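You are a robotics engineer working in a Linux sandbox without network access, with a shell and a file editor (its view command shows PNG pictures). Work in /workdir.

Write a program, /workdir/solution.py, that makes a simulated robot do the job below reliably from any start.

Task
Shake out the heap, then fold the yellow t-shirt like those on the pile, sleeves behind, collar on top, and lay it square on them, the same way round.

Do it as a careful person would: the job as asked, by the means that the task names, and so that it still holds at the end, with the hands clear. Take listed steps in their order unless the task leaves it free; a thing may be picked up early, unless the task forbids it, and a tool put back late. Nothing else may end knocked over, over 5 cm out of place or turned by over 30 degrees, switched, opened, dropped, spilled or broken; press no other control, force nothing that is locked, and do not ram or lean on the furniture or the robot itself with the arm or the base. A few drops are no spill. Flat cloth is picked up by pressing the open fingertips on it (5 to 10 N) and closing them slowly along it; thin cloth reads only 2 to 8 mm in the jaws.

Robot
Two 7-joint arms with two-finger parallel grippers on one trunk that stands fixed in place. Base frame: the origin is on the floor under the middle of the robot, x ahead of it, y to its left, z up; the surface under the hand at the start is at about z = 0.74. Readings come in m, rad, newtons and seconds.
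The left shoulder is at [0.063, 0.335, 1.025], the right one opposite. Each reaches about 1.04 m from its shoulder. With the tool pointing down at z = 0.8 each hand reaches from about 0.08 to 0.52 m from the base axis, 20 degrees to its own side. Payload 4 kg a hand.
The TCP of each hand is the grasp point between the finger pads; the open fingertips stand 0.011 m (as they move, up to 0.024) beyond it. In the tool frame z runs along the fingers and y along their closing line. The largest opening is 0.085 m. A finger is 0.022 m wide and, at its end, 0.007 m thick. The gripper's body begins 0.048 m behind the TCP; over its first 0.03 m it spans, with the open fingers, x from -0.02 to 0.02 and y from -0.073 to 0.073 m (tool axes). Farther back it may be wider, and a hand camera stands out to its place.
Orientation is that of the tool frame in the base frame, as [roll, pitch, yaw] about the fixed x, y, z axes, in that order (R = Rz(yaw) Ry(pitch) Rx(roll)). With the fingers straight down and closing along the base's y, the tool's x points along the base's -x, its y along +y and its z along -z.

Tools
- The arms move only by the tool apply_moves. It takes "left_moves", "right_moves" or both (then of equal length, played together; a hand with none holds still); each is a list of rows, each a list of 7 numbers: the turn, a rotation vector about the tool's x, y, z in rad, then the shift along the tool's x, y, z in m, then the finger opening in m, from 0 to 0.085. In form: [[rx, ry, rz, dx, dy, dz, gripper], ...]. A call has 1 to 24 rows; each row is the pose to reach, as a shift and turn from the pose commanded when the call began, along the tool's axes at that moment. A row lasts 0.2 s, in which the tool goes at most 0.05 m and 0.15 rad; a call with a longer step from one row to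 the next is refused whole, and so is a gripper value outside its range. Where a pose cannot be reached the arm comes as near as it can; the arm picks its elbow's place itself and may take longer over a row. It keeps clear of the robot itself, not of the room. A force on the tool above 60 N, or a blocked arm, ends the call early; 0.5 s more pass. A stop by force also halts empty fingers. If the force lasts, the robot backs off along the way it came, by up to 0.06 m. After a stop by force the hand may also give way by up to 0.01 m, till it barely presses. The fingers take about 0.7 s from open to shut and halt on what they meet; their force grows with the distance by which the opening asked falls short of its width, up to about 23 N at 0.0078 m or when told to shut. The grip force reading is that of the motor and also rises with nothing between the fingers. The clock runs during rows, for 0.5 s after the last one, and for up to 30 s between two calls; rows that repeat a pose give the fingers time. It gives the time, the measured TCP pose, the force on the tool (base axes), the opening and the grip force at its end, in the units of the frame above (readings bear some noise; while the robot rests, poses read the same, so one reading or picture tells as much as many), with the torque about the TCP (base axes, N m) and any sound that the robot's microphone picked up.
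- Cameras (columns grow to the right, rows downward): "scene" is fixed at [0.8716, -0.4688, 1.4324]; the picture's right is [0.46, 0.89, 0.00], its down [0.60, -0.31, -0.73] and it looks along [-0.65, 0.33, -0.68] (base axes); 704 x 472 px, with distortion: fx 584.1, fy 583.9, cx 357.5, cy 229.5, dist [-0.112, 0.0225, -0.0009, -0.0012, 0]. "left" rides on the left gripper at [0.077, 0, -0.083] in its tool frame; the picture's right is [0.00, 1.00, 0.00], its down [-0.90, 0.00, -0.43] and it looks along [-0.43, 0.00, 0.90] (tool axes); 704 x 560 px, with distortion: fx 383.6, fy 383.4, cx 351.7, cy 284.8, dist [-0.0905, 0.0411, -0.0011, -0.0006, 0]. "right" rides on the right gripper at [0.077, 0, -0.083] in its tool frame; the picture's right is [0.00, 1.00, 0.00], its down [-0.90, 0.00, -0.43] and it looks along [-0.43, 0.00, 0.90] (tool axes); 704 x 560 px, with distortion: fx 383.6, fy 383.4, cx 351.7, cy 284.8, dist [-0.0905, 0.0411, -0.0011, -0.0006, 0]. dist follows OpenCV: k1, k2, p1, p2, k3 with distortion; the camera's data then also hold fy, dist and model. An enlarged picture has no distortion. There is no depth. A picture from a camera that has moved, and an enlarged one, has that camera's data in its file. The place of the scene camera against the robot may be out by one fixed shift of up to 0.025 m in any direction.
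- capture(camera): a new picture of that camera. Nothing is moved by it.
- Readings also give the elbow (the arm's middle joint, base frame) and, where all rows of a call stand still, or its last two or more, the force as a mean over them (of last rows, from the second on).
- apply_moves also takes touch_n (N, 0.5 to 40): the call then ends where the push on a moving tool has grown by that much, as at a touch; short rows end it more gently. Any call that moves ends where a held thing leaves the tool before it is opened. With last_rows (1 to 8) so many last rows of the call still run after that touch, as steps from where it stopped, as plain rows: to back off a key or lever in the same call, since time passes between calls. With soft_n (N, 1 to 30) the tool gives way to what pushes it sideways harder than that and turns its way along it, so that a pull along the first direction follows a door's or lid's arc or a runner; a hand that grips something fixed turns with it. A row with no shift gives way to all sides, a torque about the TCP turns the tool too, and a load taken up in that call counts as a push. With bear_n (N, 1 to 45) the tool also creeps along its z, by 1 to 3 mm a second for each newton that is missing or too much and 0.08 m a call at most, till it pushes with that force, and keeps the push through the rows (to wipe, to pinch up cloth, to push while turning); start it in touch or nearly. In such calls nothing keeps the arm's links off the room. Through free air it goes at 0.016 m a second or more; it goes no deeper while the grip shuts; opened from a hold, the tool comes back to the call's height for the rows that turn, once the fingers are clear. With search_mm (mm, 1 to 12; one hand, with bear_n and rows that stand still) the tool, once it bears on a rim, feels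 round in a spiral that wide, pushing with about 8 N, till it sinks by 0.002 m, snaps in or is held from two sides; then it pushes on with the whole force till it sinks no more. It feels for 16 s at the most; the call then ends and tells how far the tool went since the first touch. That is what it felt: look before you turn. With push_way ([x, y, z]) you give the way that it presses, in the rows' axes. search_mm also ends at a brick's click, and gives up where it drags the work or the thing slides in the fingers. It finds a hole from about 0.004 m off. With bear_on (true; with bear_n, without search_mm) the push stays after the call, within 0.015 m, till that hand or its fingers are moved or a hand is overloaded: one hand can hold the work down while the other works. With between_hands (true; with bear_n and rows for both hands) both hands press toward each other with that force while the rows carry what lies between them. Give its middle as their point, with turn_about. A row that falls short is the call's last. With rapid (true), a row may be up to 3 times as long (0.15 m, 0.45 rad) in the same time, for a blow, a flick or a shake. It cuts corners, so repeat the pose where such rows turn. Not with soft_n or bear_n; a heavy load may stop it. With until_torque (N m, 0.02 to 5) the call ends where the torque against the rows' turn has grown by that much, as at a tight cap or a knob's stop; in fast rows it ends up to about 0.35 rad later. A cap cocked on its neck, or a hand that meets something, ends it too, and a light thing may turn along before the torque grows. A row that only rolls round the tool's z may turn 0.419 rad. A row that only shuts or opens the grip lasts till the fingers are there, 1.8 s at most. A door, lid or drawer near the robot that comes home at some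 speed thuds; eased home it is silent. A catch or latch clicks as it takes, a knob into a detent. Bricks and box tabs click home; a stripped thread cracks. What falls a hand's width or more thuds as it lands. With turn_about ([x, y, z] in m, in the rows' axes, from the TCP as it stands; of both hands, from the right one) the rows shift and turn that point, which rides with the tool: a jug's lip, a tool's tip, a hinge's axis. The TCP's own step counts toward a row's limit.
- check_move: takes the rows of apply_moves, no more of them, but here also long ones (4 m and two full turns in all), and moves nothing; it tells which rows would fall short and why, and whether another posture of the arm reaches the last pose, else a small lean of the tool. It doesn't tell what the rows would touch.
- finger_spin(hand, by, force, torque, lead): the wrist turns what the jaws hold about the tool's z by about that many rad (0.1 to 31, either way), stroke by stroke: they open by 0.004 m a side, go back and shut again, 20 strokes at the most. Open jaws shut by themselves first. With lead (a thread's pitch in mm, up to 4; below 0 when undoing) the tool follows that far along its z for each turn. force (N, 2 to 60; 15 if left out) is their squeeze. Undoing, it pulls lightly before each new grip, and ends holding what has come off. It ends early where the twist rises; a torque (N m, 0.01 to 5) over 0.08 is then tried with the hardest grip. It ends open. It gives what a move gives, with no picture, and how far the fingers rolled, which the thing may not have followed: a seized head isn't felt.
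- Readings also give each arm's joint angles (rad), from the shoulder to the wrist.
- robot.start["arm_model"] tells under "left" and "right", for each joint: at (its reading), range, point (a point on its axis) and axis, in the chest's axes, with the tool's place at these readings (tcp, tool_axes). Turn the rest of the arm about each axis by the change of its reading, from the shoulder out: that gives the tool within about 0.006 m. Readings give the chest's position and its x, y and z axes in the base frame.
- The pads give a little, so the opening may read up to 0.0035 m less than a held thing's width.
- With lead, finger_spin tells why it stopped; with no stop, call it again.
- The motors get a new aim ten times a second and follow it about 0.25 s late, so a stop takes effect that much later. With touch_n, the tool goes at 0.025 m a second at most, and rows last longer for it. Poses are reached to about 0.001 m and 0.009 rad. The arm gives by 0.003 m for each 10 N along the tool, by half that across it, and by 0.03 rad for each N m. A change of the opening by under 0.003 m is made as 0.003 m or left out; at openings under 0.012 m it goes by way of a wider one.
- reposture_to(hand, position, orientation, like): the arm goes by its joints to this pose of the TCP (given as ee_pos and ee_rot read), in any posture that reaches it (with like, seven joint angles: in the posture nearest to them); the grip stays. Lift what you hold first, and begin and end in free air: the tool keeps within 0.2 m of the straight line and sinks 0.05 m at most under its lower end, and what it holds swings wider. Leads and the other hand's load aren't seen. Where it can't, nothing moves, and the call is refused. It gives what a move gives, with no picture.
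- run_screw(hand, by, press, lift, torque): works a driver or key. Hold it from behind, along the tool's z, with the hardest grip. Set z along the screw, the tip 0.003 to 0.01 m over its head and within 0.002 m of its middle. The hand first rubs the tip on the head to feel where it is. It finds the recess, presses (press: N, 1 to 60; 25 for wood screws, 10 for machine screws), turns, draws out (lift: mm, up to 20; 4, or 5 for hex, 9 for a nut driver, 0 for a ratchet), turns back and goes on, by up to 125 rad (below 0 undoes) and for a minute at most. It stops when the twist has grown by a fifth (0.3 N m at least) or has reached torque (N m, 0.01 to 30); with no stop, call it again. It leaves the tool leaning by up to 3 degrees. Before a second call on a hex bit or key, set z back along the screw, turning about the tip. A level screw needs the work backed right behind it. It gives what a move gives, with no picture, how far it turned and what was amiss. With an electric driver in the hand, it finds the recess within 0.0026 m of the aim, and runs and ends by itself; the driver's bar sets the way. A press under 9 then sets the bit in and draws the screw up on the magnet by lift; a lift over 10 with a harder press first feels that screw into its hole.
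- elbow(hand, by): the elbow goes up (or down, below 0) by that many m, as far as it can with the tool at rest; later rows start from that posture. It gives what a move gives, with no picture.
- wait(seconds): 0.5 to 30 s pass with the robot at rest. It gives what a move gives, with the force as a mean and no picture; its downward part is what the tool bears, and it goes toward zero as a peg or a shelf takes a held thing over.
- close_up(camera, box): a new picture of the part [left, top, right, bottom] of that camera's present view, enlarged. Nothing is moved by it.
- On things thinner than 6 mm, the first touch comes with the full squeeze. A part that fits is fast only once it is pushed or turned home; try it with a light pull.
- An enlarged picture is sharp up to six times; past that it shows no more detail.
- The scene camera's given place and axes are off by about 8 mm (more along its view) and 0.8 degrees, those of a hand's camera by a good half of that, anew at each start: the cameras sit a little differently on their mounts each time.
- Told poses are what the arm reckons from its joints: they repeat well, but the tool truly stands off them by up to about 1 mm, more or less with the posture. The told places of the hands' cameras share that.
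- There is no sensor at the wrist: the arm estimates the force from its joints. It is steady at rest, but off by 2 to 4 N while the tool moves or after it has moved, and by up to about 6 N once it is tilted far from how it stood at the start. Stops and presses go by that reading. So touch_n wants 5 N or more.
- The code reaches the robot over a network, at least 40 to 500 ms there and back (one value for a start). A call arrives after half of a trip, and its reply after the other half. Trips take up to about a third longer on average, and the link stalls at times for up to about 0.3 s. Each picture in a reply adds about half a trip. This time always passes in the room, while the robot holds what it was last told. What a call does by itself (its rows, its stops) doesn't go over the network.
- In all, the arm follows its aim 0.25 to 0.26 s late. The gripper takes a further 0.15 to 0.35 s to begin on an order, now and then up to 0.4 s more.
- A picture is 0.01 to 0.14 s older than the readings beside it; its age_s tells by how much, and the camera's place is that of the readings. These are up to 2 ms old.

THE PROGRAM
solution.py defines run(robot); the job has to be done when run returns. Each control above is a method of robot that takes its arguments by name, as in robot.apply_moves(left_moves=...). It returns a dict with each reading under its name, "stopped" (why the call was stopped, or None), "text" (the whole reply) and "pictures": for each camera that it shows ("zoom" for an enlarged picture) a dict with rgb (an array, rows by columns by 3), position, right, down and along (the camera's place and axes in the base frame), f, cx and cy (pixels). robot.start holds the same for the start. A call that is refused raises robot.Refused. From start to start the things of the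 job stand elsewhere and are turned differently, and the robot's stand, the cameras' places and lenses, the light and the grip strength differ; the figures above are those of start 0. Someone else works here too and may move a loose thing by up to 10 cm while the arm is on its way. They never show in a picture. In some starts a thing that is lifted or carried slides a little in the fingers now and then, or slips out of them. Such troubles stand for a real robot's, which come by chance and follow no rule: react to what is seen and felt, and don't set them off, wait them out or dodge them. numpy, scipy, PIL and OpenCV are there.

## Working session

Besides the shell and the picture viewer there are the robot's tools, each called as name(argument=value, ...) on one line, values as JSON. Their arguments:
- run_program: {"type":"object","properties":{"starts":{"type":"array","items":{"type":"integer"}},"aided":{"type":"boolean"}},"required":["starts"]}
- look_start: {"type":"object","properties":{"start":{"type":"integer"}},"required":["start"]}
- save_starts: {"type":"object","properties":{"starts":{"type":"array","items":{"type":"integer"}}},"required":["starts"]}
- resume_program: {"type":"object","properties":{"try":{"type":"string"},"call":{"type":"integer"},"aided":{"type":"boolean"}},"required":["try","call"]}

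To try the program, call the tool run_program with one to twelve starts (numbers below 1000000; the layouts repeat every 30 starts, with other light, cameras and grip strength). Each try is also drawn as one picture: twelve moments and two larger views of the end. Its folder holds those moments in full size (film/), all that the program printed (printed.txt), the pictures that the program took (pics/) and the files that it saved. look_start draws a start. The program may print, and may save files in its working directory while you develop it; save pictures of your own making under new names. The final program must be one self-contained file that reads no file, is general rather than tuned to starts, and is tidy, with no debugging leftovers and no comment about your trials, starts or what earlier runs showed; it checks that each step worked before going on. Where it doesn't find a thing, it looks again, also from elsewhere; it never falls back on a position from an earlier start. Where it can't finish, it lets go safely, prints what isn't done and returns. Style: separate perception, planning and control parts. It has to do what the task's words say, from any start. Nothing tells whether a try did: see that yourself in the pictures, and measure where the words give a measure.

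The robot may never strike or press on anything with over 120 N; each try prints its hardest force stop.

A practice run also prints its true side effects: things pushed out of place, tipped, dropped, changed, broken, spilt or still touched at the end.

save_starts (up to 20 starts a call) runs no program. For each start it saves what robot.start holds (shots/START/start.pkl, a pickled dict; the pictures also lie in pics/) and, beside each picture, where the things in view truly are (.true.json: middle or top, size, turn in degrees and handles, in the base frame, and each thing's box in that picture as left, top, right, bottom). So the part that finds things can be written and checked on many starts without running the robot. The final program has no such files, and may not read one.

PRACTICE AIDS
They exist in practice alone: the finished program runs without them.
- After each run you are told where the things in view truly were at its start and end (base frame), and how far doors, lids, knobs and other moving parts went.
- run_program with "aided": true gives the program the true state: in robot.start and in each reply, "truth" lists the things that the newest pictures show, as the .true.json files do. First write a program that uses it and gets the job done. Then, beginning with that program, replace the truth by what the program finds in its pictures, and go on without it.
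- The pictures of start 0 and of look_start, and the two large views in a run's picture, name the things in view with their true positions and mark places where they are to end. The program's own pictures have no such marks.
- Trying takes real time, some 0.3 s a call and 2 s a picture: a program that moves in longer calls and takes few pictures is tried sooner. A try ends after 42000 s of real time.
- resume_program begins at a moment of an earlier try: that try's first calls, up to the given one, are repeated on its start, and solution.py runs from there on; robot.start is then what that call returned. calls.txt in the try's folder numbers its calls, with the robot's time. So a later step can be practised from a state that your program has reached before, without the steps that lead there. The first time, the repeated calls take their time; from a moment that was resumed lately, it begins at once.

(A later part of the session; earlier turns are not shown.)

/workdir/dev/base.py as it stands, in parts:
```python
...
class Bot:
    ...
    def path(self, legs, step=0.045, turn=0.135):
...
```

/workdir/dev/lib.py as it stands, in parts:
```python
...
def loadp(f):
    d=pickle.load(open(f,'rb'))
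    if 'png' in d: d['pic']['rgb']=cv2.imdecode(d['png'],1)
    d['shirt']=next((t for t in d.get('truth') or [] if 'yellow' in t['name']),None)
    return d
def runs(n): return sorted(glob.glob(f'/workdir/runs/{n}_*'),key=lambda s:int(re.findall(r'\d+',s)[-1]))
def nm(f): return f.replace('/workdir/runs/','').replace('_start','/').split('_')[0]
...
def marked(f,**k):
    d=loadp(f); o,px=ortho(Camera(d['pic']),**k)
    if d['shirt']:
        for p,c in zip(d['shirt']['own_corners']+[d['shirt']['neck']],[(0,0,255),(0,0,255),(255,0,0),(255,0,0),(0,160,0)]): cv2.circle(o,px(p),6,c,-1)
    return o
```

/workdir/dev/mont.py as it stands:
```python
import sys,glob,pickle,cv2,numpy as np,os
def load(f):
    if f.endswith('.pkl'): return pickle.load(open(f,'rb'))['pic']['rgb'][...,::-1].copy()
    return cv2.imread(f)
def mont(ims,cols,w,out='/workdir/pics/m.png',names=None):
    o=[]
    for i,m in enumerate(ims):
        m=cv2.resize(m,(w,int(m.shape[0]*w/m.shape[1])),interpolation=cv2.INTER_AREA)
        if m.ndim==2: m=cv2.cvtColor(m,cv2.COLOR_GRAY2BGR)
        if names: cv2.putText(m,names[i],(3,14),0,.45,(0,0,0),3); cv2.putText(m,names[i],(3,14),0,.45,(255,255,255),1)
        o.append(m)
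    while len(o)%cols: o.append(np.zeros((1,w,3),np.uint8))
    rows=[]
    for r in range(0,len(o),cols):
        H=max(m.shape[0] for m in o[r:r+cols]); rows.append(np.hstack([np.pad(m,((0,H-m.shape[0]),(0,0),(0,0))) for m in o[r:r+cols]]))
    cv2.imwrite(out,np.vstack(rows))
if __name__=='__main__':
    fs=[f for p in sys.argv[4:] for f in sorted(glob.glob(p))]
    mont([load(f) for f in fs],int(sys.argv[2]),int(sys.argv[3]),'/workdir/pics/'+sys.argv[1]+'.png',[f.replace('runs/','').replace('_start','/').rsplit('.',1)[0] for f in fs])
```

```bash
cd /workdir; cat dev/e3.py; cat dev/lib.py dev/show.py dev/fin.py dev/fake.py
```

```text
PARK = {"left": pose([0.40, 0.30, 1.02], rad(-40)), "right": pose([0.45, -0.13, 1.30], 0, (rad(19), 0))}
UP = np.array([0, 0, 1.0, 0, 0, 0])


class Exp:
    def __init__(self, robot):
        self.robot, self.arms = robot, Arms(robot)
        self.z = 0.74
        self.felt = {h: 0.74 for h in HANDS}
        self.gap, self.depth, self.bear = 0.04, 0.0, False

    def feel(self):
        for h, xy in (("left", (0.5, 0.06)), ("right", (0.70, -0.2))):
            q = pose([*xy, 0.74 + 0.024], PARK[h][5])
            self.arms.move({h: q + 0.12 * UP, "grip": 0}, rapid=True)
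            self.arms.move({h: q + 0.02 * UP})
            f0 = self.arms.push(h)
            self.arms.move({h: q - 0.02 * UP, "step": 0.004}, touch_n=8)
            f = self.arms.push(h) - f0
            self.felt[h] = self.arms.position(h)[2] - 0.024
            LOG("felt", h, self.felt[h], f)
            self.arms.move({h: q + 0.15 * UP}, {h: PARK[h], "grip": OPEN}, rapid=True)

    def look(self):
        self.arms.move({**PARK, "grip": OPEN}, rapid=True)
        cam = Camera(self.robot.capture(camera="right")["pictures"]["right"])
        self.robot.close_up(camera="right", box=[130, 0, 574, 353])
        return TopView(cam, self.z + 0.004).shirt_outline()

    def at(self, h, q, opening, height):
        ax = tool_axes(q)
        tip = q[:3] + fingertip_reach(0) * ax[:, 2]
        tip[2] = self.felt[h] + height + 0.011 * abs(ax[2, 0])
        return np.r_[tip - fingertip_reach(opening) * ax[:, 2], q[3:]]

    def pinch(self, Q, height=None):
        a = self.arms
        h0 = -self.depth if height is None else height
        at = lambda w, z: {h: self.at(h, q[0], w, z) for h, q in Q.items()}
        a.move({**at(self.gap, 0.14), "grip": self.gap}, rapid=True)
        ws = np.linspace(self.gap, 0, 6)[1:]
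        if self.bear and height is None:
            a.move(at(self.gap, 0.02), {**at(self.gap, 0.003), "rows": 2})
            a.move({**at(self.gap, 0.003), "rows": 3}, *[{"grip": w} for w in ws], bear_n=8)
        else:
            a.move(at(self.gap, h0 + 0.02), {**at(self.gap, h0), "rows": 2}, *[{**at(w, h0 + 0.0002 * i), "grip": w} for i, w in enumerate(ws)])
        LOG("pinched", [a.opening(h) for h in Q])

    def release(self, Q):
        a = self.arms
        a.move({**{h: a.state[h] for h in Q}, "grip": 0.035}, {h: a.state[h][:6] + 0.09 * UP for h in Q})

    def plan(self, tracks):
        Q, cost, fault = plan_poses(tracks, self.z)
        LOG("plan", cost, fault, *[np.degrees(q[:, 3:]).round() for q in Q.values()])
        return Q

    def shake(self, Q, i, d):
        at = lambda s: {h: q[i] + s * np.r_[d, 0, 0, 0] for h, q in Q.items()}
        return [at(1), at(0), at(1), at(0), {"rows": 2}]

    def trail(self, p, closing, height=None, top=0.56):
        F, N = np.array([0.86, -0.26]), np.array([0.39, 0.02])
        Q = self.plan({"right": Track([[*p, 0], [*p, 0.15], [*F, top], [*(F + 0.2 * (N - F)), top * 0.55], [*(F + 0.6 * (N - F)), 0.12], [*N, 0.02]], closing, slack=rad(40))})
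        self.pinch(Q, height)
        leg = lambda i, **k: {**{h: q[i] for h, q in Q.items()}, **k}
        self.arms.move(leg(1, step=0.05), leg(2, step=0.08), *self.shake(Q, 2, [0, 0, -0.08]), rapid=True)
        self.arms.move(leg(3), leg(4), leg(5))
        self.release(Q)
        return N

    def spread(self, pts, closings, width, end, toward, hang, shake=True):
        """pts: two points; ends at end +- width/2 along normal(toward)."""
        best = None
        d = way(toward)
        n = normal(d)
        start = end - min(hang + 0.04, self.room(end, -d)) * d
        for order in ((0, 1), (1, 0)):
            for sign in (1, -1):
                turn = wrap(angle_of(sign * n) - angle_of(pts[order[0]] - pts[order[1]]))
                if abs(turn) > rad(140) or (pts[order[0]] - pts[order[1]])[1] < -0.1 or (sign * n)[1] < -0.3:
                    continue
                tr = {}
                for h, i in zip(HANDS, order):
                    o = sign * SIDE[h] * n * width / 2
                    m = (pts[0] + pts[1]) / 2
                    half = way(angle_of(pts[i] - m) + turn / 2) * width / 2
                    tr[h] = Track([[*pts[i], 0], [*pts[i], 0.1], [*((m + start) / 2 + half), hang * 0.8], [*(start + o), hang + 0.04], [*(start + 0.2 * (end - start) + o), hang * 0.6], [*(start + 0.6 * (end - start) + o), hang * 0.2], [*(end + o), 0.012]], closings[i], np.array([0, 0, .5, 1, 1, 1, 1]) * turn, slack=rad(25))
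                Q, cost, fault = plan_poses(tr, self.z)
                if best is None or cost < best[1]:
                    best = Q, cost, fault
        Q = best[0]
        LOG("plan", best[1], best[2], *[np.degrees(q[:, 3:]).round() for q in Q.values()])
        self.pinch(Q)
        leg = lambda i, **k: {**{h: q[i] for h, q in Q.items()}, **k}
        self.arms.move(leg(1, step=0.05), leg(2, step=0.07), leg(3, step=0.07), *(self.shake(Q, 3, [0, 0, -0.06]) if shake else [{"rows": 2}]), rapid=True)
        self.robot.capture(camera="scene")
        self.arms.move(leg(4), leg(5), leg(6))
        self.release(Q)

    def room(self, p, d):
        lo, hi = np.array([0.34, -0.36]), np.array([0.80, 0.10])
        return min(((hi[k] if d[k] > 0 else lo[k]) - p[k]) / d[k] for k in (0, 1) if abs(d[k]) > 1e-3)


def tip_of(outline, origin, inset=0.018):
    tip = outline[dist(outline, origin).argmax()]
    near = outline[dist(outline, tip) < 0.04]
    inward = unit(unit(near.mean(0) - tip) + 0.5 * unit(origin - tip))
    return tip + inset * inward, angle_of(inward)


def run(robot):
    e = Exp(robot)
    k = STARTS.index(round(float(robot.start["pictures"]["scene"]["position"][0]), 4))
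    e.bear = k % 4 == 3
    e.depth = [0.0, 0.002, -0.001, 0][k % 4]
    across = np.pi / 2 * (k // 4 != 1)
    reach = [0.13, 0.17, 0.21][k % 3]
    LOG("variant", k, e.bear, e.depth, across, reach)
    e.arms.move(PARK, rapid=True)
    e.feel()
    o = e.look()
    if k % 2:
        N = e.trail(o.mean(0), np.pi / 2, 0.035, 0.48)
    else:
        p, a = tip_of(o, o.mean(0))
        N = e.trail(p, a + across)
    for it in range(3):
        o = e.look()
        p, a = tip_of(o, N)
        p2, a2 = tip_of(o, p)
        LOG("length", dist(p, p2))
        if dist(p, p2) > 0.44 or it == 2:
            break
        e.trail(p, a + across)
    e.spread([p, p2], [a + across, a2 + across], dist(p, p2) - 0.005, np.array([0.40, -0.13]), np.pi, 0.30)
    o = e.look()
    neck = np.array(robot.shirt()["neck"][:2])
    i = dist(o, neck).argmin()
    if robot.shirt()["lies_open"] < 0.5 or dist(o[i], neck) > 0.03:
        return
    o = np.roll(o, -i, 0)
    pts, cl = [], []
    for oo in (o, o[::-1]):
        j = np.argmax(dist(oo, neck) > reach)
        n = normal(unit(oo[j + 10] - oo[j - 10]))
        if cv2.pointPolygonTest(np.float32(o), tuple(oo[j] + 0.006 * n), False) < 0:
            n = -n
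        pts.append(oo[j] + 0.014 * n)
        cl.append(angle_of(n) + (np.pi / 2 if k >= 8 else 0))
    e.spread(pts, cl, 2 * reach * 0.93, np.array([0.38, -0.12]), np.pi, 0.38)
    e.look()
import sys,glob,pickle,os,re
sys.path.insert(0,'/workdir/dev')
from mont import mont
for _f in sorted(glob.glob('/workdir/src/*.py')): exec(compile(open(_f).read(),_f,'exec'))
def loadp(f):
    d=pickle.load(open(f,'rb'))
    if 'png' in d: d['pic']['rgb']=cv2.imdecode(d['png'],1)
    d['shirt']=next((t for t in d.get('truth') or [] if 'yellow' in t['name']),None)
    return d
def runs(n): return sorted(glob.glob(f'/workdir/runs/{n}_*'),key=lambda s:int(re.findall(r'\d+',s)[-1]))
def nm(f): return f.replace('/workdir/runs/','').replace('_start','/').split('_')[0]
def ortho(cam,z=.744,x0=.27,x1=.92,y0=-.45,y1=.2,res=.001):
    X,Y=np.meshgrid(np.arange(x0,x1,res),np.arange(y0,y1,res),indexing='ij')
    uv=cam.project(np.dstack([X,Y,np.full_like(X,z)])).astype(np.float32)
    return cv2.remap(cam.rgb,uv,None,cv2.INTER_LINEAR)[...,::-1].copy(),(lambda p:np.int32(np.round((np.asarray(p)[...,1::-1]-[y0,x0])/res)))
def marked(f,**k):
    d=loadp(f); o,px=ortho(Camera(d['pic']),**k)
    if d['shirt']:
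        for p,c in zip(d['shirt']['own_corners']+[d['shirt']['neck']],[(0,0,255),(0,0,255),(255,0,0),(255,0,0),(0,160,0)]): cv2.circle(o,px(p),6,c,-1)
    return o
import sys; sys.path.insert(0,'/workdir/dev')
from lib import *
r=sorted(glob.glob('/workdir/runs/*'))[-1] if sys.argv[1]=='last' else glob.glob(f'/workdir/runs/{sys.argv[1]}')[0]
fs=sorted(glob.glob(r+'/s*.pkl'))
if len(sys.argv)>4: fs=eval('fs'+sys.argv[4])
mont([loadp(f)['pic']['rgb'][...,::-1].copy() for f in fs],int(sys.argv[2]),int(sys.argv[3]),names=[nm(f) for f in fs])
import sys; sys.path.insert(0,'/workdir/dev')
from lib import *
M=np.array([0.0012, 0.0, -0.0134, 0.0016, 0.0013, 0.0098, -0.0017])
def o(f,z):
    d=loadp(f); cam=Camera(d['pic'],M); ol=TopView(cam,z).shirt_outline()
    p=next((t for t in d['truth'] if 'blue' in t['name']),None)
    if z>.78: F=Frame(p['centre'][:2],rad(p['yaw']+90))
    else: a=edge_angle(ol); F=Box(ol,a+np.pi/2*np.round(wrap(rad(90)-a)/(np.pi/2)))
    c=F.origin; print(np.ptp(F.to_own(ol),axis=0))
    im,px=ortho(cam,z,c[0]-.16,c[0]+.16,c[1]-.16,c[1]+.16,.0005)
    cv2.polylines(im,[px(F.to_table(np.array([[1,1],[1,-1],[-1,-1],[-1,1]])*[.0945,.1145]))],True,(0,0,255),1)
    return im
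fs=sorted(glob.glob(sorted(glob.glob('/workdir/runs/*'))[-1]+'/s*.pkl'))
raw=lambda f:cv2.resize(loadp(f)['pic']['rgb'][:,72:-72,::-1],(640,640))
mont([raw(fs[-3]),o(fs[-2],.795),raw(fs[-1])],3,520)
"""Dry run: ideal kinematic robot, replays stored pictures; catches exceptions and refused rows."""
import sys,pickle,numpy as np,importlib.util,os,time
from scipy.spatial.transform import Rotation as R
class Fake:
    class Refused(Exception): pass
    def __init__(s,pics):
        s.start=pickle.load(open('/workdir/shots/2/start.pkl','rb')); s.r=dict(s.start); s.pics=pics; s.r['text']=''
    def apply_moves(s,rapid=False,**kw):
        s.r=dict(s.r); s.r['stopped']=None
        for h in ('left','right'):
            if h+'_moves' not in kw: continue
            m=np.array(kw[h+'_moves']); assert 1<=len(m)<=24
            mm=np.vstack([np.zeros(7),m]); k=3 if rapid else 1
            assert np.linalg.norm(np.diff(mm[:,3:6],axis=0),axis=1).max()<=.05*k
            rr=R.from_rotvec(mm[:,:3]); assert (rr[:-1].inv()*rr[1:]).magnitude().max()<=.15*k
            R0=R.from_euler('xyz',s.r[h+'_ee_rot'])
            p=np.array(s.r[h+'_ee_pos'])+R0.apply(m[-1,3:6])
            if 'touch_n' in kw: p[2]=max(p[2],.764); s.r['stopped']='touch'
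            s.r[h+'_ee_pos']=p.tolist(); s.r[h+'_ee_rot']=(R0*rr[-1]).as_euler('xyz').tolist(); s.r[h+'_gripper_width']=max(m[-1,6],.004)
        s.r['t']+=len(m)*.2+.7
        return s.r
    def capture(s,camera):
        d=s.pics[0]; s.r['truth']=d['truth']; return {'pictures':{camera:d['pic'],'zoom':d['pic']},'truth':d['truth']}
    def close_up(s,camera,box): return s.capture(camera)
if __name__=='__main__':
    sp=importlib.util.spec_from_file_location('s','/workdir/solution.py'); m=importlib.util.module_from_spec(sp); sp.loader.exec_module(m)
    os.makedirs('/tmp/fake',exist_ok=True); os.chdir('/tmp/fake'); open('log.txt','w')
    m.run(Fake([pickle.load(open('/workdir/runs/004_start2/s012_right_top.pkl','rb'))]))
```

```bash
cd /workdir; ls runs | tr '\n' ' '; ls runs/005_start10; cat dev/mont.py; cat dev/e4.py; cat /tmp/p.py
```

```text
002_start1 003_start0 004_start0 004_start1 004_start13 004_start2 004_start7 004_start9 005_start0 005_start1 005_start10 005_start12 005_start13 005_start16 005_start2 005_start3 005_start4 005_start5 005_start7 005_start9 006_start10 007_start10 008_start10 009_start10 010_start10 011_start10 012_start10 013_start10 014_start10 015_start10 016_start10 calls.txt
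film
film.png
log.txt
pics
printed.txt
s011_right_run.pkl
s012_right_run.pkl
s019_right_run.pkl
s020_right_run.pkl
s027_right_run.pkl
s028_right_run.pkl
s032_scene_run.pkl
s036_right_run.pkl
s037_right_run.pkl
s041_scene_run.pkl
s045_right_run.pkl
s046_right_run.pkl
solution.py
import sys,glob,pickle,cv2,numpy as np,os
def load(f):
    if f.endswith('.pkl'): return pickle.load(open(f,'rb'))['pic']['rgb'][...,::-1].copy()
    return cv2.imread(f)
def mont(ims,cols,w,out='/workdir/pics/m.png',names=None):
    o=[]
    for i,m in enumerate(ims):
        m=cv2.resize(m,(w,int(m.shape[0]*w/m.shape[1])),interpolation=cv2.INTER_AREA)
        if m.ndim==2: m=cv2.cvtColor(m,cv2.COLOR_GRAY2BGR)
        if names: cv2.putText(m,names[i],(3,14),0,.45,(0,0,0),3); cv2.putText(m,names[i],(3,14),0,.45,(255,255,255),1)
        o.append(m)
    while len(o)%cols: o.append(np.zeros((1,w,3),np.uint8))
    rows=[]
    for r in range(0,len(o),cols):
        H=max(m.shape[0] for m in o[r:r+cols]); rows.append(np.hstack([np.pad(m,((0,H-m.shape[0]),(0,0),(0,0))) for m in o[r:r+cols]]))
    cv2.imwrite(out,np.vstack(rows))
if __name__=='__main__':
    fs=[f for p in sys.argv[4:] for f in sorted(glob.glob(p))]
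    mont([load(f) for f in fs],int(sys.argv[2]),int(sys.argv[3]),'/workdir/pics/'+sys.argv[1]+'.png',[f.replace('runs/','').replace('_start','/').rsplit('.',1)[0] for f in fs])


PARK = {"left": pose([0.40, 0.32, 1.02], rad(-40)), "right": pose([0.45, -0.13, 1.30], 0, (rad(19), 0))}
UP = np.array([0, 0, 1.0, 0, 0, 0])
TAB = 0.028


class Exp:
    def __init__(self, robot):
        self.robot, self.arms = robot, Arms(robot)
        self.z = 0.74
        self.mount = np.zeros(7)

    def calibrate(self):
        pics = []
        for q in (pose([0.48, -0.30, 1.05], rad(-140)), pose([0.50, -0.42, 1.12], rad(-60), (0.1, 0)), pose([0.45, -0.3, 1.2], 0, (rad(19), 0)), pose([0.52, -0.20, 1.03], rad(100))):
            self.arms.move({"right": q, "left": PARK["left"], "grip": OPEN}, {"rows": 3}, rapid=True)
            pics.append(self.robot.capture(camera="right")["pictures"]["right"])
        self.mount = fit_mount(pics)

    def look(self, z=0.004):
        self.arms.move({**PARK, "grip": OPEN}, {"rows": 2}, rapid=True)
        self.cam = Camera(self.robot.close_up(camera="right", box=[130, 10, 574, 363])["pictures"]["zoom"], self.mount)
        self.view = TopView(self.cam, self.z + z)
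        return self.view.shirt_outline()

    def look_pile(self):
        self.arms.move({"right": pose([0.43, -0.56, 1.10], 0, (rad(19), 0)), "grip": OPEN}, {"rows": 2}, rapid=True)
        return TopView(Camera(self.robot.close_up(camera="right", box=[130, 10, 574, 363])["pictures"]["zoom"], self.mount), 0.778)

    def at(self, q, opening, height, back):
        ax = tool_axes(q)
        tip = q[:3] + fingertip_reach(0) * ax[:, 2]
        tip[2] = self.z + height + 0.011 * abs(ax[2, 0])
        tip[:2] -= back
        return np.r_[tip - fingertip_reach(opening) * ax[:, 2], q[3:]]

    def pinch(self, Q, T, gap=0.034, height=0.001):
        a = self.arms
        def at(w, z):
            out = {}
            for h, q in Q.items():
                y = tool_axes(q[0])[:2, 1]
                out[h] = self.at(q[0], w, z, w / 2 * y * np.sign(y @ way(T[h].closing)))
            return out
        a.move({**at(gap, 0.12), "grip": gap}, rapid=True)
        a.move(at(gap, height + 0.02), {**at(gap, height), "rows": 2}, {**at(gap * .95, height), "grip": gap * .75}, *[{**at(gap * (s + .2), height), "grip": gap * s} for s in (0.55, 0.36, 0)], {**at(0.003, height), "rows": 3})

    def release(self, Q, onward):
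        a = self.arms
        a.move({**{h: a.state[h] for h in Q}, "grip": 0.03}, {h: a.state[h][:6] + np.r_[0.025 * onward, 0.012, 0, 0, 0] for h in Q}, {h: a.state[h][:6] + np.r_[0.04 * onward, 0.09, 0, 0, 0] for h in Q})

    def best(self, options):
        r = [(plan_poses(T, self.z), T) for T in options]
        (Q, c, f), T = min(r, key=lambda x: x[0][1])
        LOG("plan", c, f, *[np.degrees(q[[0, -1], 3:]).round() for q in Q.values()])
        return Q, T

    def either(self, a, b):
        return [{"left": a, "right": b}, {"left": b, "right": a}]

    def lay(self, grips, body, flip, width, targets, hang):
        opts = []
        m = (grips[0][0] + grips[1][0]) / 2
        for end, toward in targets:
            turn = wrap(toward - angle_of(body) - (0 if flip else np.pi))
            start = end - (hang + 0.03) * way(toward)
            tr = []
            for p, c in grips:
                o = way(angle_of(p - m) + turn) * width / 2
                half = way(angle_of(p - m) + turn / 2) * width / 2
                tr.append(Track([[*p, 0], [*(p + 0.03 * body), 0.1], [*((m + start) / 2 + half), hang * 0.95], [*(start + o), hang + 0.05], [*(start + 0.2 * (end - start) + o), hang * 0.65], [*(start + 0.6 * (end - start) + o), hang * 0.22], [*(end + o), 0.008]], c, np.array([0, 0, .5, 1, 1, 1, 1]) * turn, slack=rad(25)))
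            opts += self.either(*tr)
        Q, T = self.best(opts)
        self.pinch(Q, T)
        leg = lambda i, **k: {**{h: q[i] for h, q in Q.items()}, **k}
        self.arms.move(leg(1, step=0.05), leg(2, step=0.06), leg(3, step=0.05), {"rows": 3}, rapid=True)
        for c in ("left", "right"):
            self.robot.capture(camera=c)
        self.arms.move(leg(4), leg(5), leg(6))
        pts = T["right"].points
        self.release(Q, unit(pts[-1, :2] - pts[-2, :2]))

    def fold(self, grips, line_point, over, land, rise=0.85, gap=0.034, height=0.001):
        tr = []
        for p, c in grips:
            r = (line_point - p) @ over
            tr.append(Track([[*(p + over * r * (1 - np.cos(a))), rise * r * np.sin(a) + land * a / np.pi] for a in np.linspace(0, np.pi, 7)], c, slack=rad(20)))
        Q, T = self.best(self.either(*tr))
        self.pinch(Q, T, gap, height)
        legs = [{**{h: q[i] for h, q in Q.items()}, "step": 0.035} for i in range(1, 7)]
        self.arms.move(*legs)
        self.robot.capture(camera="scene")
        self.release(Q, over)


def body_frame(o, F):
    for _ in range(2):
        u, v = F.to_own(o).T
        lines = [np.polyfit(v[k], u[k], 1) for k in ((s * u > 0.08) & (v > 0.04) & (v < 0.2) for s in (1, -1))]
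        a, b = (lines[0] + lines[1]) / 2
        hem = np.median(v[(np.abs(u) < 0.1) & (v < 0.1)])
        F = Frame(F.to_table([a * hem + b, hem]), F.angle - np.arctan(a))
    return F


def side_fold(e, o, F, s, half=0.092):
    own = F.to_own(o)
    u, v = s * own[:, 0], own[:, 1]
    edge = np.median(u[(u > 0.1) & (v > 0.015) & (v < 0.06)])
    sleeve = own[(u > u.max() - 0.022)]
    tipv = sleeve[:, 1].mean()
    g = [(F.to_table([s * (edge - TAB), 0.025]), angle_of(-s * F.u)), (F.to_table([s * (u.max() - TAB - 0.008), tipv]), angle_of(-s * F.u))]
    e.fold(g, F.to_table([s * half, 0]), -s * F.u, 0.012)


def cross_fold(e, o, F, length=0.222):
    u, v = F.to_own(o).T
    top = v.max()
    k = (v > top - 0.08) & (v < top - 0.03)
    g = []
    for uu in (u[k].max() - 0.022, u[k].min() + 0.022):
        g.append((F.to_table([uu, v[np.abs(u - uu) < 0.004].max() - 0.03]), F.angle + np.pi))
    e.fold(g, F.to_table([0, top - length]), -F.v, 0.02, height=0.003)


def carry_fold_end(e, B, pile, hang=0.24):
    p = B.to_table([0, -B.length / 2 + 0.03])
    turn = wrap(pile.angle - B.angle)
    L = B.length
    end = pile.to_table([0, -L / 2 + 0.03])
    T = {"right": Track([[*p, 0], [*(p + 0.02 * B.v), 0.1], [*(p + 0.1 * B.v), hang + 0.03], [*(end + (L - 0.04) * pile.v), hang + 0.04], [*(end + (L - 0.06) * pile.v), 0.042 + L - 0.04], [*(end + 0.08 * pile.v), 0.042 + 0.08], [*end, 0.042 + 0.012]], B.angle, np.array([0, 0, 0, 1, 1, 1, 1]) * turn, slack=rad(3))}
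    Q, T = e.best([T])
    e.pinch(Q, T, 0.04, 0.003)
    leg = lambda i, **k: {**{h: q[i] for h, q in Q.items()}, **k}
    e.arms.move(leg(1), leg(2), {**leg(3), "left": pose([0.5, -0.15, 0.95], rad(-80), rad(80) * way(rad(-80)))}, {"rows": 3})
    e.robot.capture(camera="left")
    e.arms.move(leg(4, step=0.03), leg(5, step=0.03))
    e.robot.capture(camera="left")
    e.arms.move(leg(6, step=0.03))
    e.robot.capture(camera="left")
    e.release(Q, -pile.v)


def hem_grips(o, body):
    F = Frame(o.mean(0), angle_of(body))
    own = F.to_own(o)
    own = own[own[:, 1] < -0.03]
    c = [F.to_table(own[(s * own[:, 0] - own[:, 1]).argmax()]) for s in (1, -1)]
    along = unit(c[1] - c[0])
    body = normal(along) * np.sign(normal(along) @ body)
    g = []
    for p, s in zip(c, (1, -1)):
        inward = unit(body + 0.6 * s * along)
        g.append((p + 0.032 * inward, angle_of(inward)))
    return g, body


import sys,time; sys.path.insert(0,'/workdir/dev')
from lib import *
LOG=print
exec(open('dev/e5.py').read())
np.set_printoptions(linewidth=200,suppress=True,precision=3)
class E(Exp):
    def __init__(s): s.z=.74
    def pinch(s,P): pass
    def go(s,*a,**k): pass
    def release(s,*a): pass
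    def best(s,o):
        t=time.time(); P=min((Plan(T,.74) for T in o),key=lambda p:p.cost); print(round(time.time()-t,1),round(P.cost,3),round(P.fault,3),*[np.degrees(q[[0,len(q)//2,-1],3:]).round().tolist() for q in P.poses.values()]); return P
e=E()
ol=lambda n:TopView(Camera(loadp(glob.glob(f'runs/008_start10/s{n:03d}*')[0])['pic']),.744).shirt_outline()
g,body=hem_grips(ol(11),np.array([-1.,0])); e.lay(g,body,True,.29,np.array([.565,.075]),rad(88),.39)
F=body_frame(ol(18),Frame([.565,.1],rad(268))); side_fold(e,ol(18),F,1); side_fold(e,ol(24),F,-1); hem_fold(e,ol(30),F)
R=np.array([[u,v] for u in np.linspace(-.092,.092,30) for v in (0,.22)]+[[u,v] for v in np.linspace(0,.22,30) for u in (-.092,.092)])
B=Box(F.to_table(R+[0,.21]),F.angle)
for k in (10,1,7,9):
    p=np.load('dev/piles.npy')[k]
    for end in (-1,1): e.best(carry_tracks(B,Frame(p[:2],p[2]),end))
print()
o=ol(30); a = edge_angle(o); F = Box(o, a + np.pi / 2 * np.round(wrap(rad(268) - a) / (np.pi / 2)))
for k in (10,1,7,9):
    p=np.load('dev/piles.npy')[k]
    for sk in (45,80): e.best(stack_tracks(F,Frame(p[:2],p[2]),rad(sk)))
```

View /workdir/start0/pics/000_scene.png

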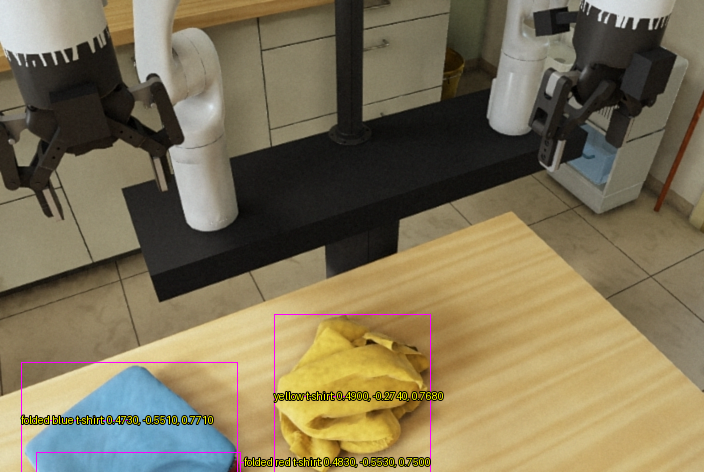

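```bash
cd /workdir; cat > /tmp/a.py <<'E'
import sys; sys.path.insert(0,'/workdir/dev')
from lib import *
ims=[];names=[]
for r in runs('005'):
    fs=[f for f in sorted(glob.glob(r+'/s*_right_*.pkl'))][1::2]
    fs=fs[-4:]
    for f in fs: ims.append(marked(f)); names.append(nm(f))
    for _ in range(4-len(fs)): ims.append(np.zeros((10,10,3),np.uint8)); names.append('')
mont(ims,8,240,names=names)
E
python3 /tmp/a.py
```

```text
(no output)
```

View /workdir/pics/m.png

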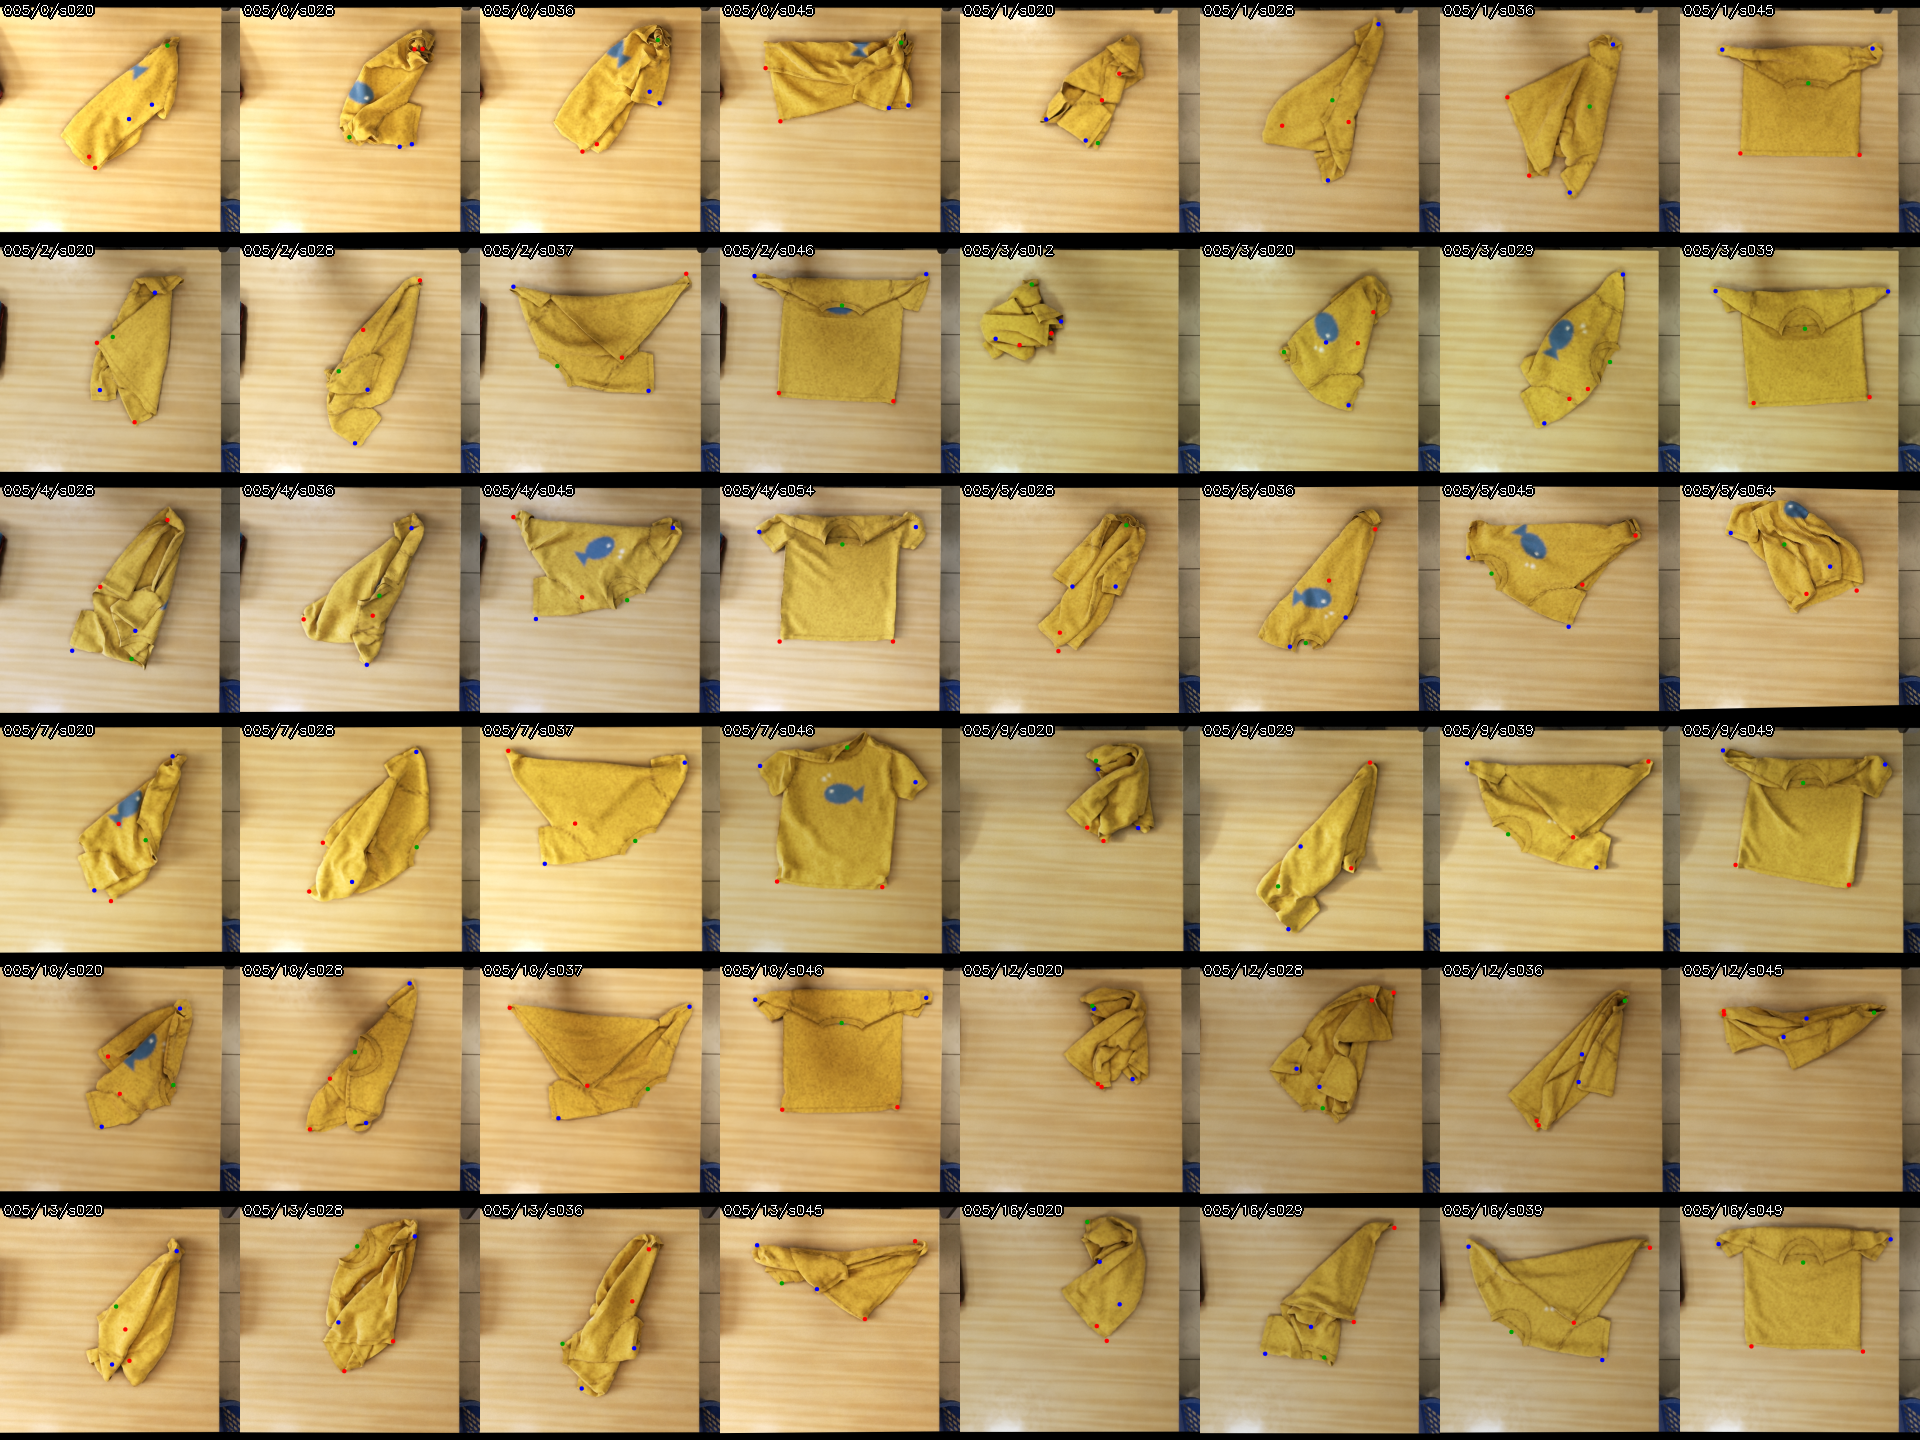

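```bash
cd /workdir; cat > /tmp/a.py <<'E'
import sys; sys.path.insert(0,'/workdir/dev')
from lib import *
ims=[];names=[]
for r in runs('008')+runs('009')+runs('014')+runs('015')+runs('016'):
    for f in sorted(glob.glob(r+'/s*.pkl')):
        if 'calib' in f or 'scene' in f: continue
        ims.append(loadp(f)['pic']['rgb'][...,::-1].copy()); names.append(nm(f))
mont(ims,7,270,names=names)
p=np.load('dev/piles.npy'); p[:,2]=np.degrees(p[:,2]); print(p.round(2).tolist())
E
python3 /tmp/a.py; grep -h -i -E "leav|left the|slip|no longer" runs/00[45]*/log.txt | cut -c1-330 | head; tail -32 runs/014_start10/log.txt | cut -c1-260; tail -9 runs/005_start5/log.txt | cut -c1-300
```

```text
[[0.47, -0.55, 22.0], [0.5, -0.61, 2.0], [0.53, -0.52, -6.0], [0.5, -0.59, -11.0], [0.5, -0.55, -14.0], [0.5, -0.59, 10.0], [0.46, -0.56, 14.0], [0.5, -0.61, 28.0], [0.53, -0.6, -9.0], [0.53, -0.59, -23.0], [0.45, -0.57, 14.0], [0.47, -0.61, 20.0], [0.5, -0.55, -9.0], [0.54, -0.55, -5.0], [0.48, -0.6, 14.0], [0.49, -0.55, 2.0], [0.48, -0.53, 4.0], [0.49, -0.61, -23.0], [0.5, -0.57, 7.0], [0.55, -0.57, -12.0]]
#22 apply_moves look t=293.9 real=243 rows=1 l[0.48, 0.3, 0.98] F1.6 w0.0847 sw0 r[0.45, -0.13, 1.3] F0.1 w0.0847 sw-0 
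#23 close_up run t=None real=244 [0.778, [[0.552, 0.105, 0.757], [0.603, 0.092, 0.755], [0.481, -0.225, 0.763], [0.604, -0.224, 0.758]], 0.48, [0.555, -0.327, 0.742]]
plan 1.1322 0.0119 [[20.0, -7.0, -66.0], [17.0, -23.0, 40.0]] [[-10.0, 21.0, 2.0], [-19.0, 30.0, -42.0]]
#24 reposture_to pinch t=299.4 real=248 rows= r[0.606, -0.336, 0.841] F-0.2 w0.0847 sw2 
#25 reposture_to pinch t=303.4 real=251 rows= l[0.49, -0.303, 0.839] F3.2 w0.0847 sw2 
#26 apply_moves pinch t=308.2 real=277 rows=12 l[0.496, -0.299, 0.768] F5.2 w0.0031 sw2 r[0.605, -0.327, 0.766] F2.8 w0.0019 sw3 
#27 apply_moves go t=313.7 real=341 rows=21 l[0.525, 0.096, 0.786] F1.9 w0.0029 sw18 r[0.627, 0.078, 0.783] F-0.1 w0.0017 sw3 
#28 apply_moves release t=316.2 real=362 rows=7 l[0.511, 0.136, 0.871] F2.5 w0.0281 sw15 r[0.644, 0.073, 0.86] F-0.6 w0.0276 sw5 
#29 reposture_to look_at t=320.0 real=364 rows= l[0.48, 0.3, 0.98] F2.7 w0.0281 sw1 
#30 reposture_to look_at t=323.2 real=367 rows= r[0.549, -0.018, 1.08] F-0.1 w0.0276 sw0 
#31 apply_moves look_at t=325.3 real=368 rows=1 r[0.549, -0.016, 1.079] F0.3 w0.0852 sw0 
#32 close_up bundle t=None real=369 [0.788, [[0.558, 0.112, 0.756], [0.607, 0.095, 0.755], [0.513, -0.071, 0.763], [0.6, -0.011, 0.755]], 0.25, [0.579, 0.099, 0.748]]
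bundle [0.5662, 0.0025] 80.8989 0.1825 0.2137
#33 reposture_to look_at t=327.5 real=370 rows= l[0.48, 0.3, 0.98] F2.6 w0.0281 sw1 
#34 reposture_to look_at t=332.2 real=373 rows= r[0.46, -0.56, 1.08] F-0.6 w0.0852 sw-0 
#35 apply_moves look_at t=333.5 real=374 rows=1 r[0.46, -0.56, 1.08] F-0.5 w0.0852 sw0 
#36 close_up run t=None real=375 
plan 0.1047 0.0007 [[20.0, 11.0, -54.0], [21.0, -35.0, -121.0]] [[-13.0, 20.0, 36.0], [18.0, 26.0, -31.0]]
#37 reposture_to pinch t=338.9 real=380 rows= r[0.628, -0.109, 0.84] F-0.2 w0.0852 sw2 
#38 reposture_to pinch t=342.5 real=382 rows= l[0.476, -0.081, 0.84] F2.4 w0.0281 sw0 
#39 apply_moves pinch t=346.9 real=413 rows=12 l[0.484, -0.076, 0.769] F7.7 w0.006 sw-1 r[0.622, -0.101, 0.769] F6.2 w0.0067 sw2 
#40 apply_moves go t=353.5 real=495 rows=24 l[0.536, -0.472, 1.004] F3.5 w0.0053 sw22 r[0.57, -0.601, 1.022] F-0.6 w0.006 sw-21 
#41 apply_moves go t=355.0 real=512 rows=1 l[0.534, -0.471, 1.01] F3.3 w0.0053 sw22 r[0.572, -0.602, 1.02] F-0.2 w0.006 sw-21 
#42 capture run t=None real=522 [1.014, [[0.543, -0.538, 0.787], [0.572, -0.601, 0.795], [0.539, -0.53, 0.949], [0.581, -0.578, 0.867]], 0.1, [0.594, -0.542, 0.818]]
#43 apply_moves go t=359.8 real=570 rows=12 l[0.359, -0.521, 0.815] F2.9 w0.0053 sw15 r[0.384, -0.655, 0.818] F-0.2 w0.0053 sw-7 
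#44 apply_moves release t=362.9 real=594 rows=7 l[0.323, -0.499, 0.894] F3.5 w0.0281 sw12 r[0.35, -0.681, 0.902] F-1.5 w0.0283 sw-7 
#45 reposture_to look_at t=367.2 real=596 rows= l[0.48, 0.3, 0.98] F2.3 w0.0281 sw0 
#46 reposture_to look_at t=370.8 real=599 rows= r[0.433, -0.568, 1.08] F0.1 w0.0283 sw1 
#47 apply_moves look_at t=372.5 real=600 rows=1 r[0.433, -0.567, 1.08] F0.2 w0.0852 sw1 
#48 close_up run t=None real=601 [0.822, [[0.542, -0.542, 0.793], [0.555, -0.612, 0.801], [0.438, -0.55, 0.79], [0.514, -0.588, 0.796]], 0.25, [0.554, -0.552, 0.795]]
#49 apply_moves side_view t=376.4 real=604 rows=6 l[0.498, -0.25, 0.878] F5.1 w0.0281 sw66 
#50 capture run t=None real=605 
#47 apply_moves pinch t=124.4 real=1269 rows=11 l[0.4057, -0.1469, 0.768] F[0.4, -0.6, 8.0] w0.0024 r[0.6344, -0.1382, 0.7663] F[1.3, 0.9, 8.0] w0.0036 
pinched [0.0024, 0.0036]
#48 apply_moves spread t=129.9 real=1368 rows=18 l[0.7769, 0.0384, 1.1707] F[0.8, -13.0, -0.3] w0.0024 SHORT 0.044 [0.251, 0.759, -0.325, 0.562, 0.171, 1.189, -0.328] r[0.787, -0.2654, 1.1809] F[2.4, 14.2, 0.2] w0.0036 SHORT 0.051 [0.258, 0.726, 0.749, 0.59, -0.716, 1.412, -0.208] stopped in row 18 
#49 capture run t=None real=1372 {'top_z': 1.185, 'own_corners': [[0.834, -0.061, 0.962], [0.839, 0.033, 0.939], [0.743, 0.009, 0.898], [0.83, -0.278, 1.168]], 'lies_open': 0.25, 'neck': [0.725, -0.16, 1.006]}
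#50 apply_moves spread t=135.0 real=1448 rows=16 l[0.3938, 0.0211, 0.7902] F[-2.8, -17.8, -1.1] w0.0024 SHORT 0.059 [0.613, 0.613, -0.155, 2.07, 0.29, 0.225, -0.935] r[0.3802, -0.297, 0.7819] F[3.2, 19.3, 0.0] w0.0036 SHORT 0.019 [0.461, 0.588, 0.571, 2.264, -0.796, 0.522, 0.356] stopped in row 16 (
#51 apply_moves release t=138.1 real=1487 rows=4 l[0.3922, 0.0091, 0.7948] F[0.4, 0.1, 0.1] w0.0352 SHORT 0.086 [0.616, 0.607, -0.169, 2.07, 0.291, 0.208, -0.923] r[0.381, -0.289, 0.7846] F[0.8, 0.7, 1.6] w0.0356 SHORT 0.088 [0.459, 0.576, 0.553, 2.269, -0.808, 0.518, 0.361]  left hand out of reach,
#52 apply_moves look t=142.2 real=1495 rows=5 l[0.4024, 0.3245, 1.012] F[0.6, 0.1, 0.9] w0.0852 SHORT 0.026 [-0.529, 0.173, -0.628, 1.82, 0.106, 1.187, 0.567] r[0.4561, -0.1251, 1.2868] F[0.8, 0.4, 0.1] w0.0852 SHORT 0.015 [1.196, 0.264, 0.922, 0.892, -0.068, 1.798, -0.347]  stops so far: 2
#53 capture run t=None real=1496 {'top_z': 0.79, 'own_corners': [[0.578, -0.108, 0.758], [0.569, 0.028, 0.742], [0.504, -0.044, 0.741], [0.413, -0.313, 0.742]], 'lies_open': 0.45, 'neck': [0.444, -0.168, 0.742]}
#54 close_up run t=None real=1497 {'top_z': 0.79, 'own_corners': [[0.578, -0.108, 0.758], [0.569, 0.028, 0.742], [0.504, -0.044, 0.741], [0.413, -0.313, 0.742]], 'lies_open': 0.45, 'neck': [0.444, -0.168, 0.742]}
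```

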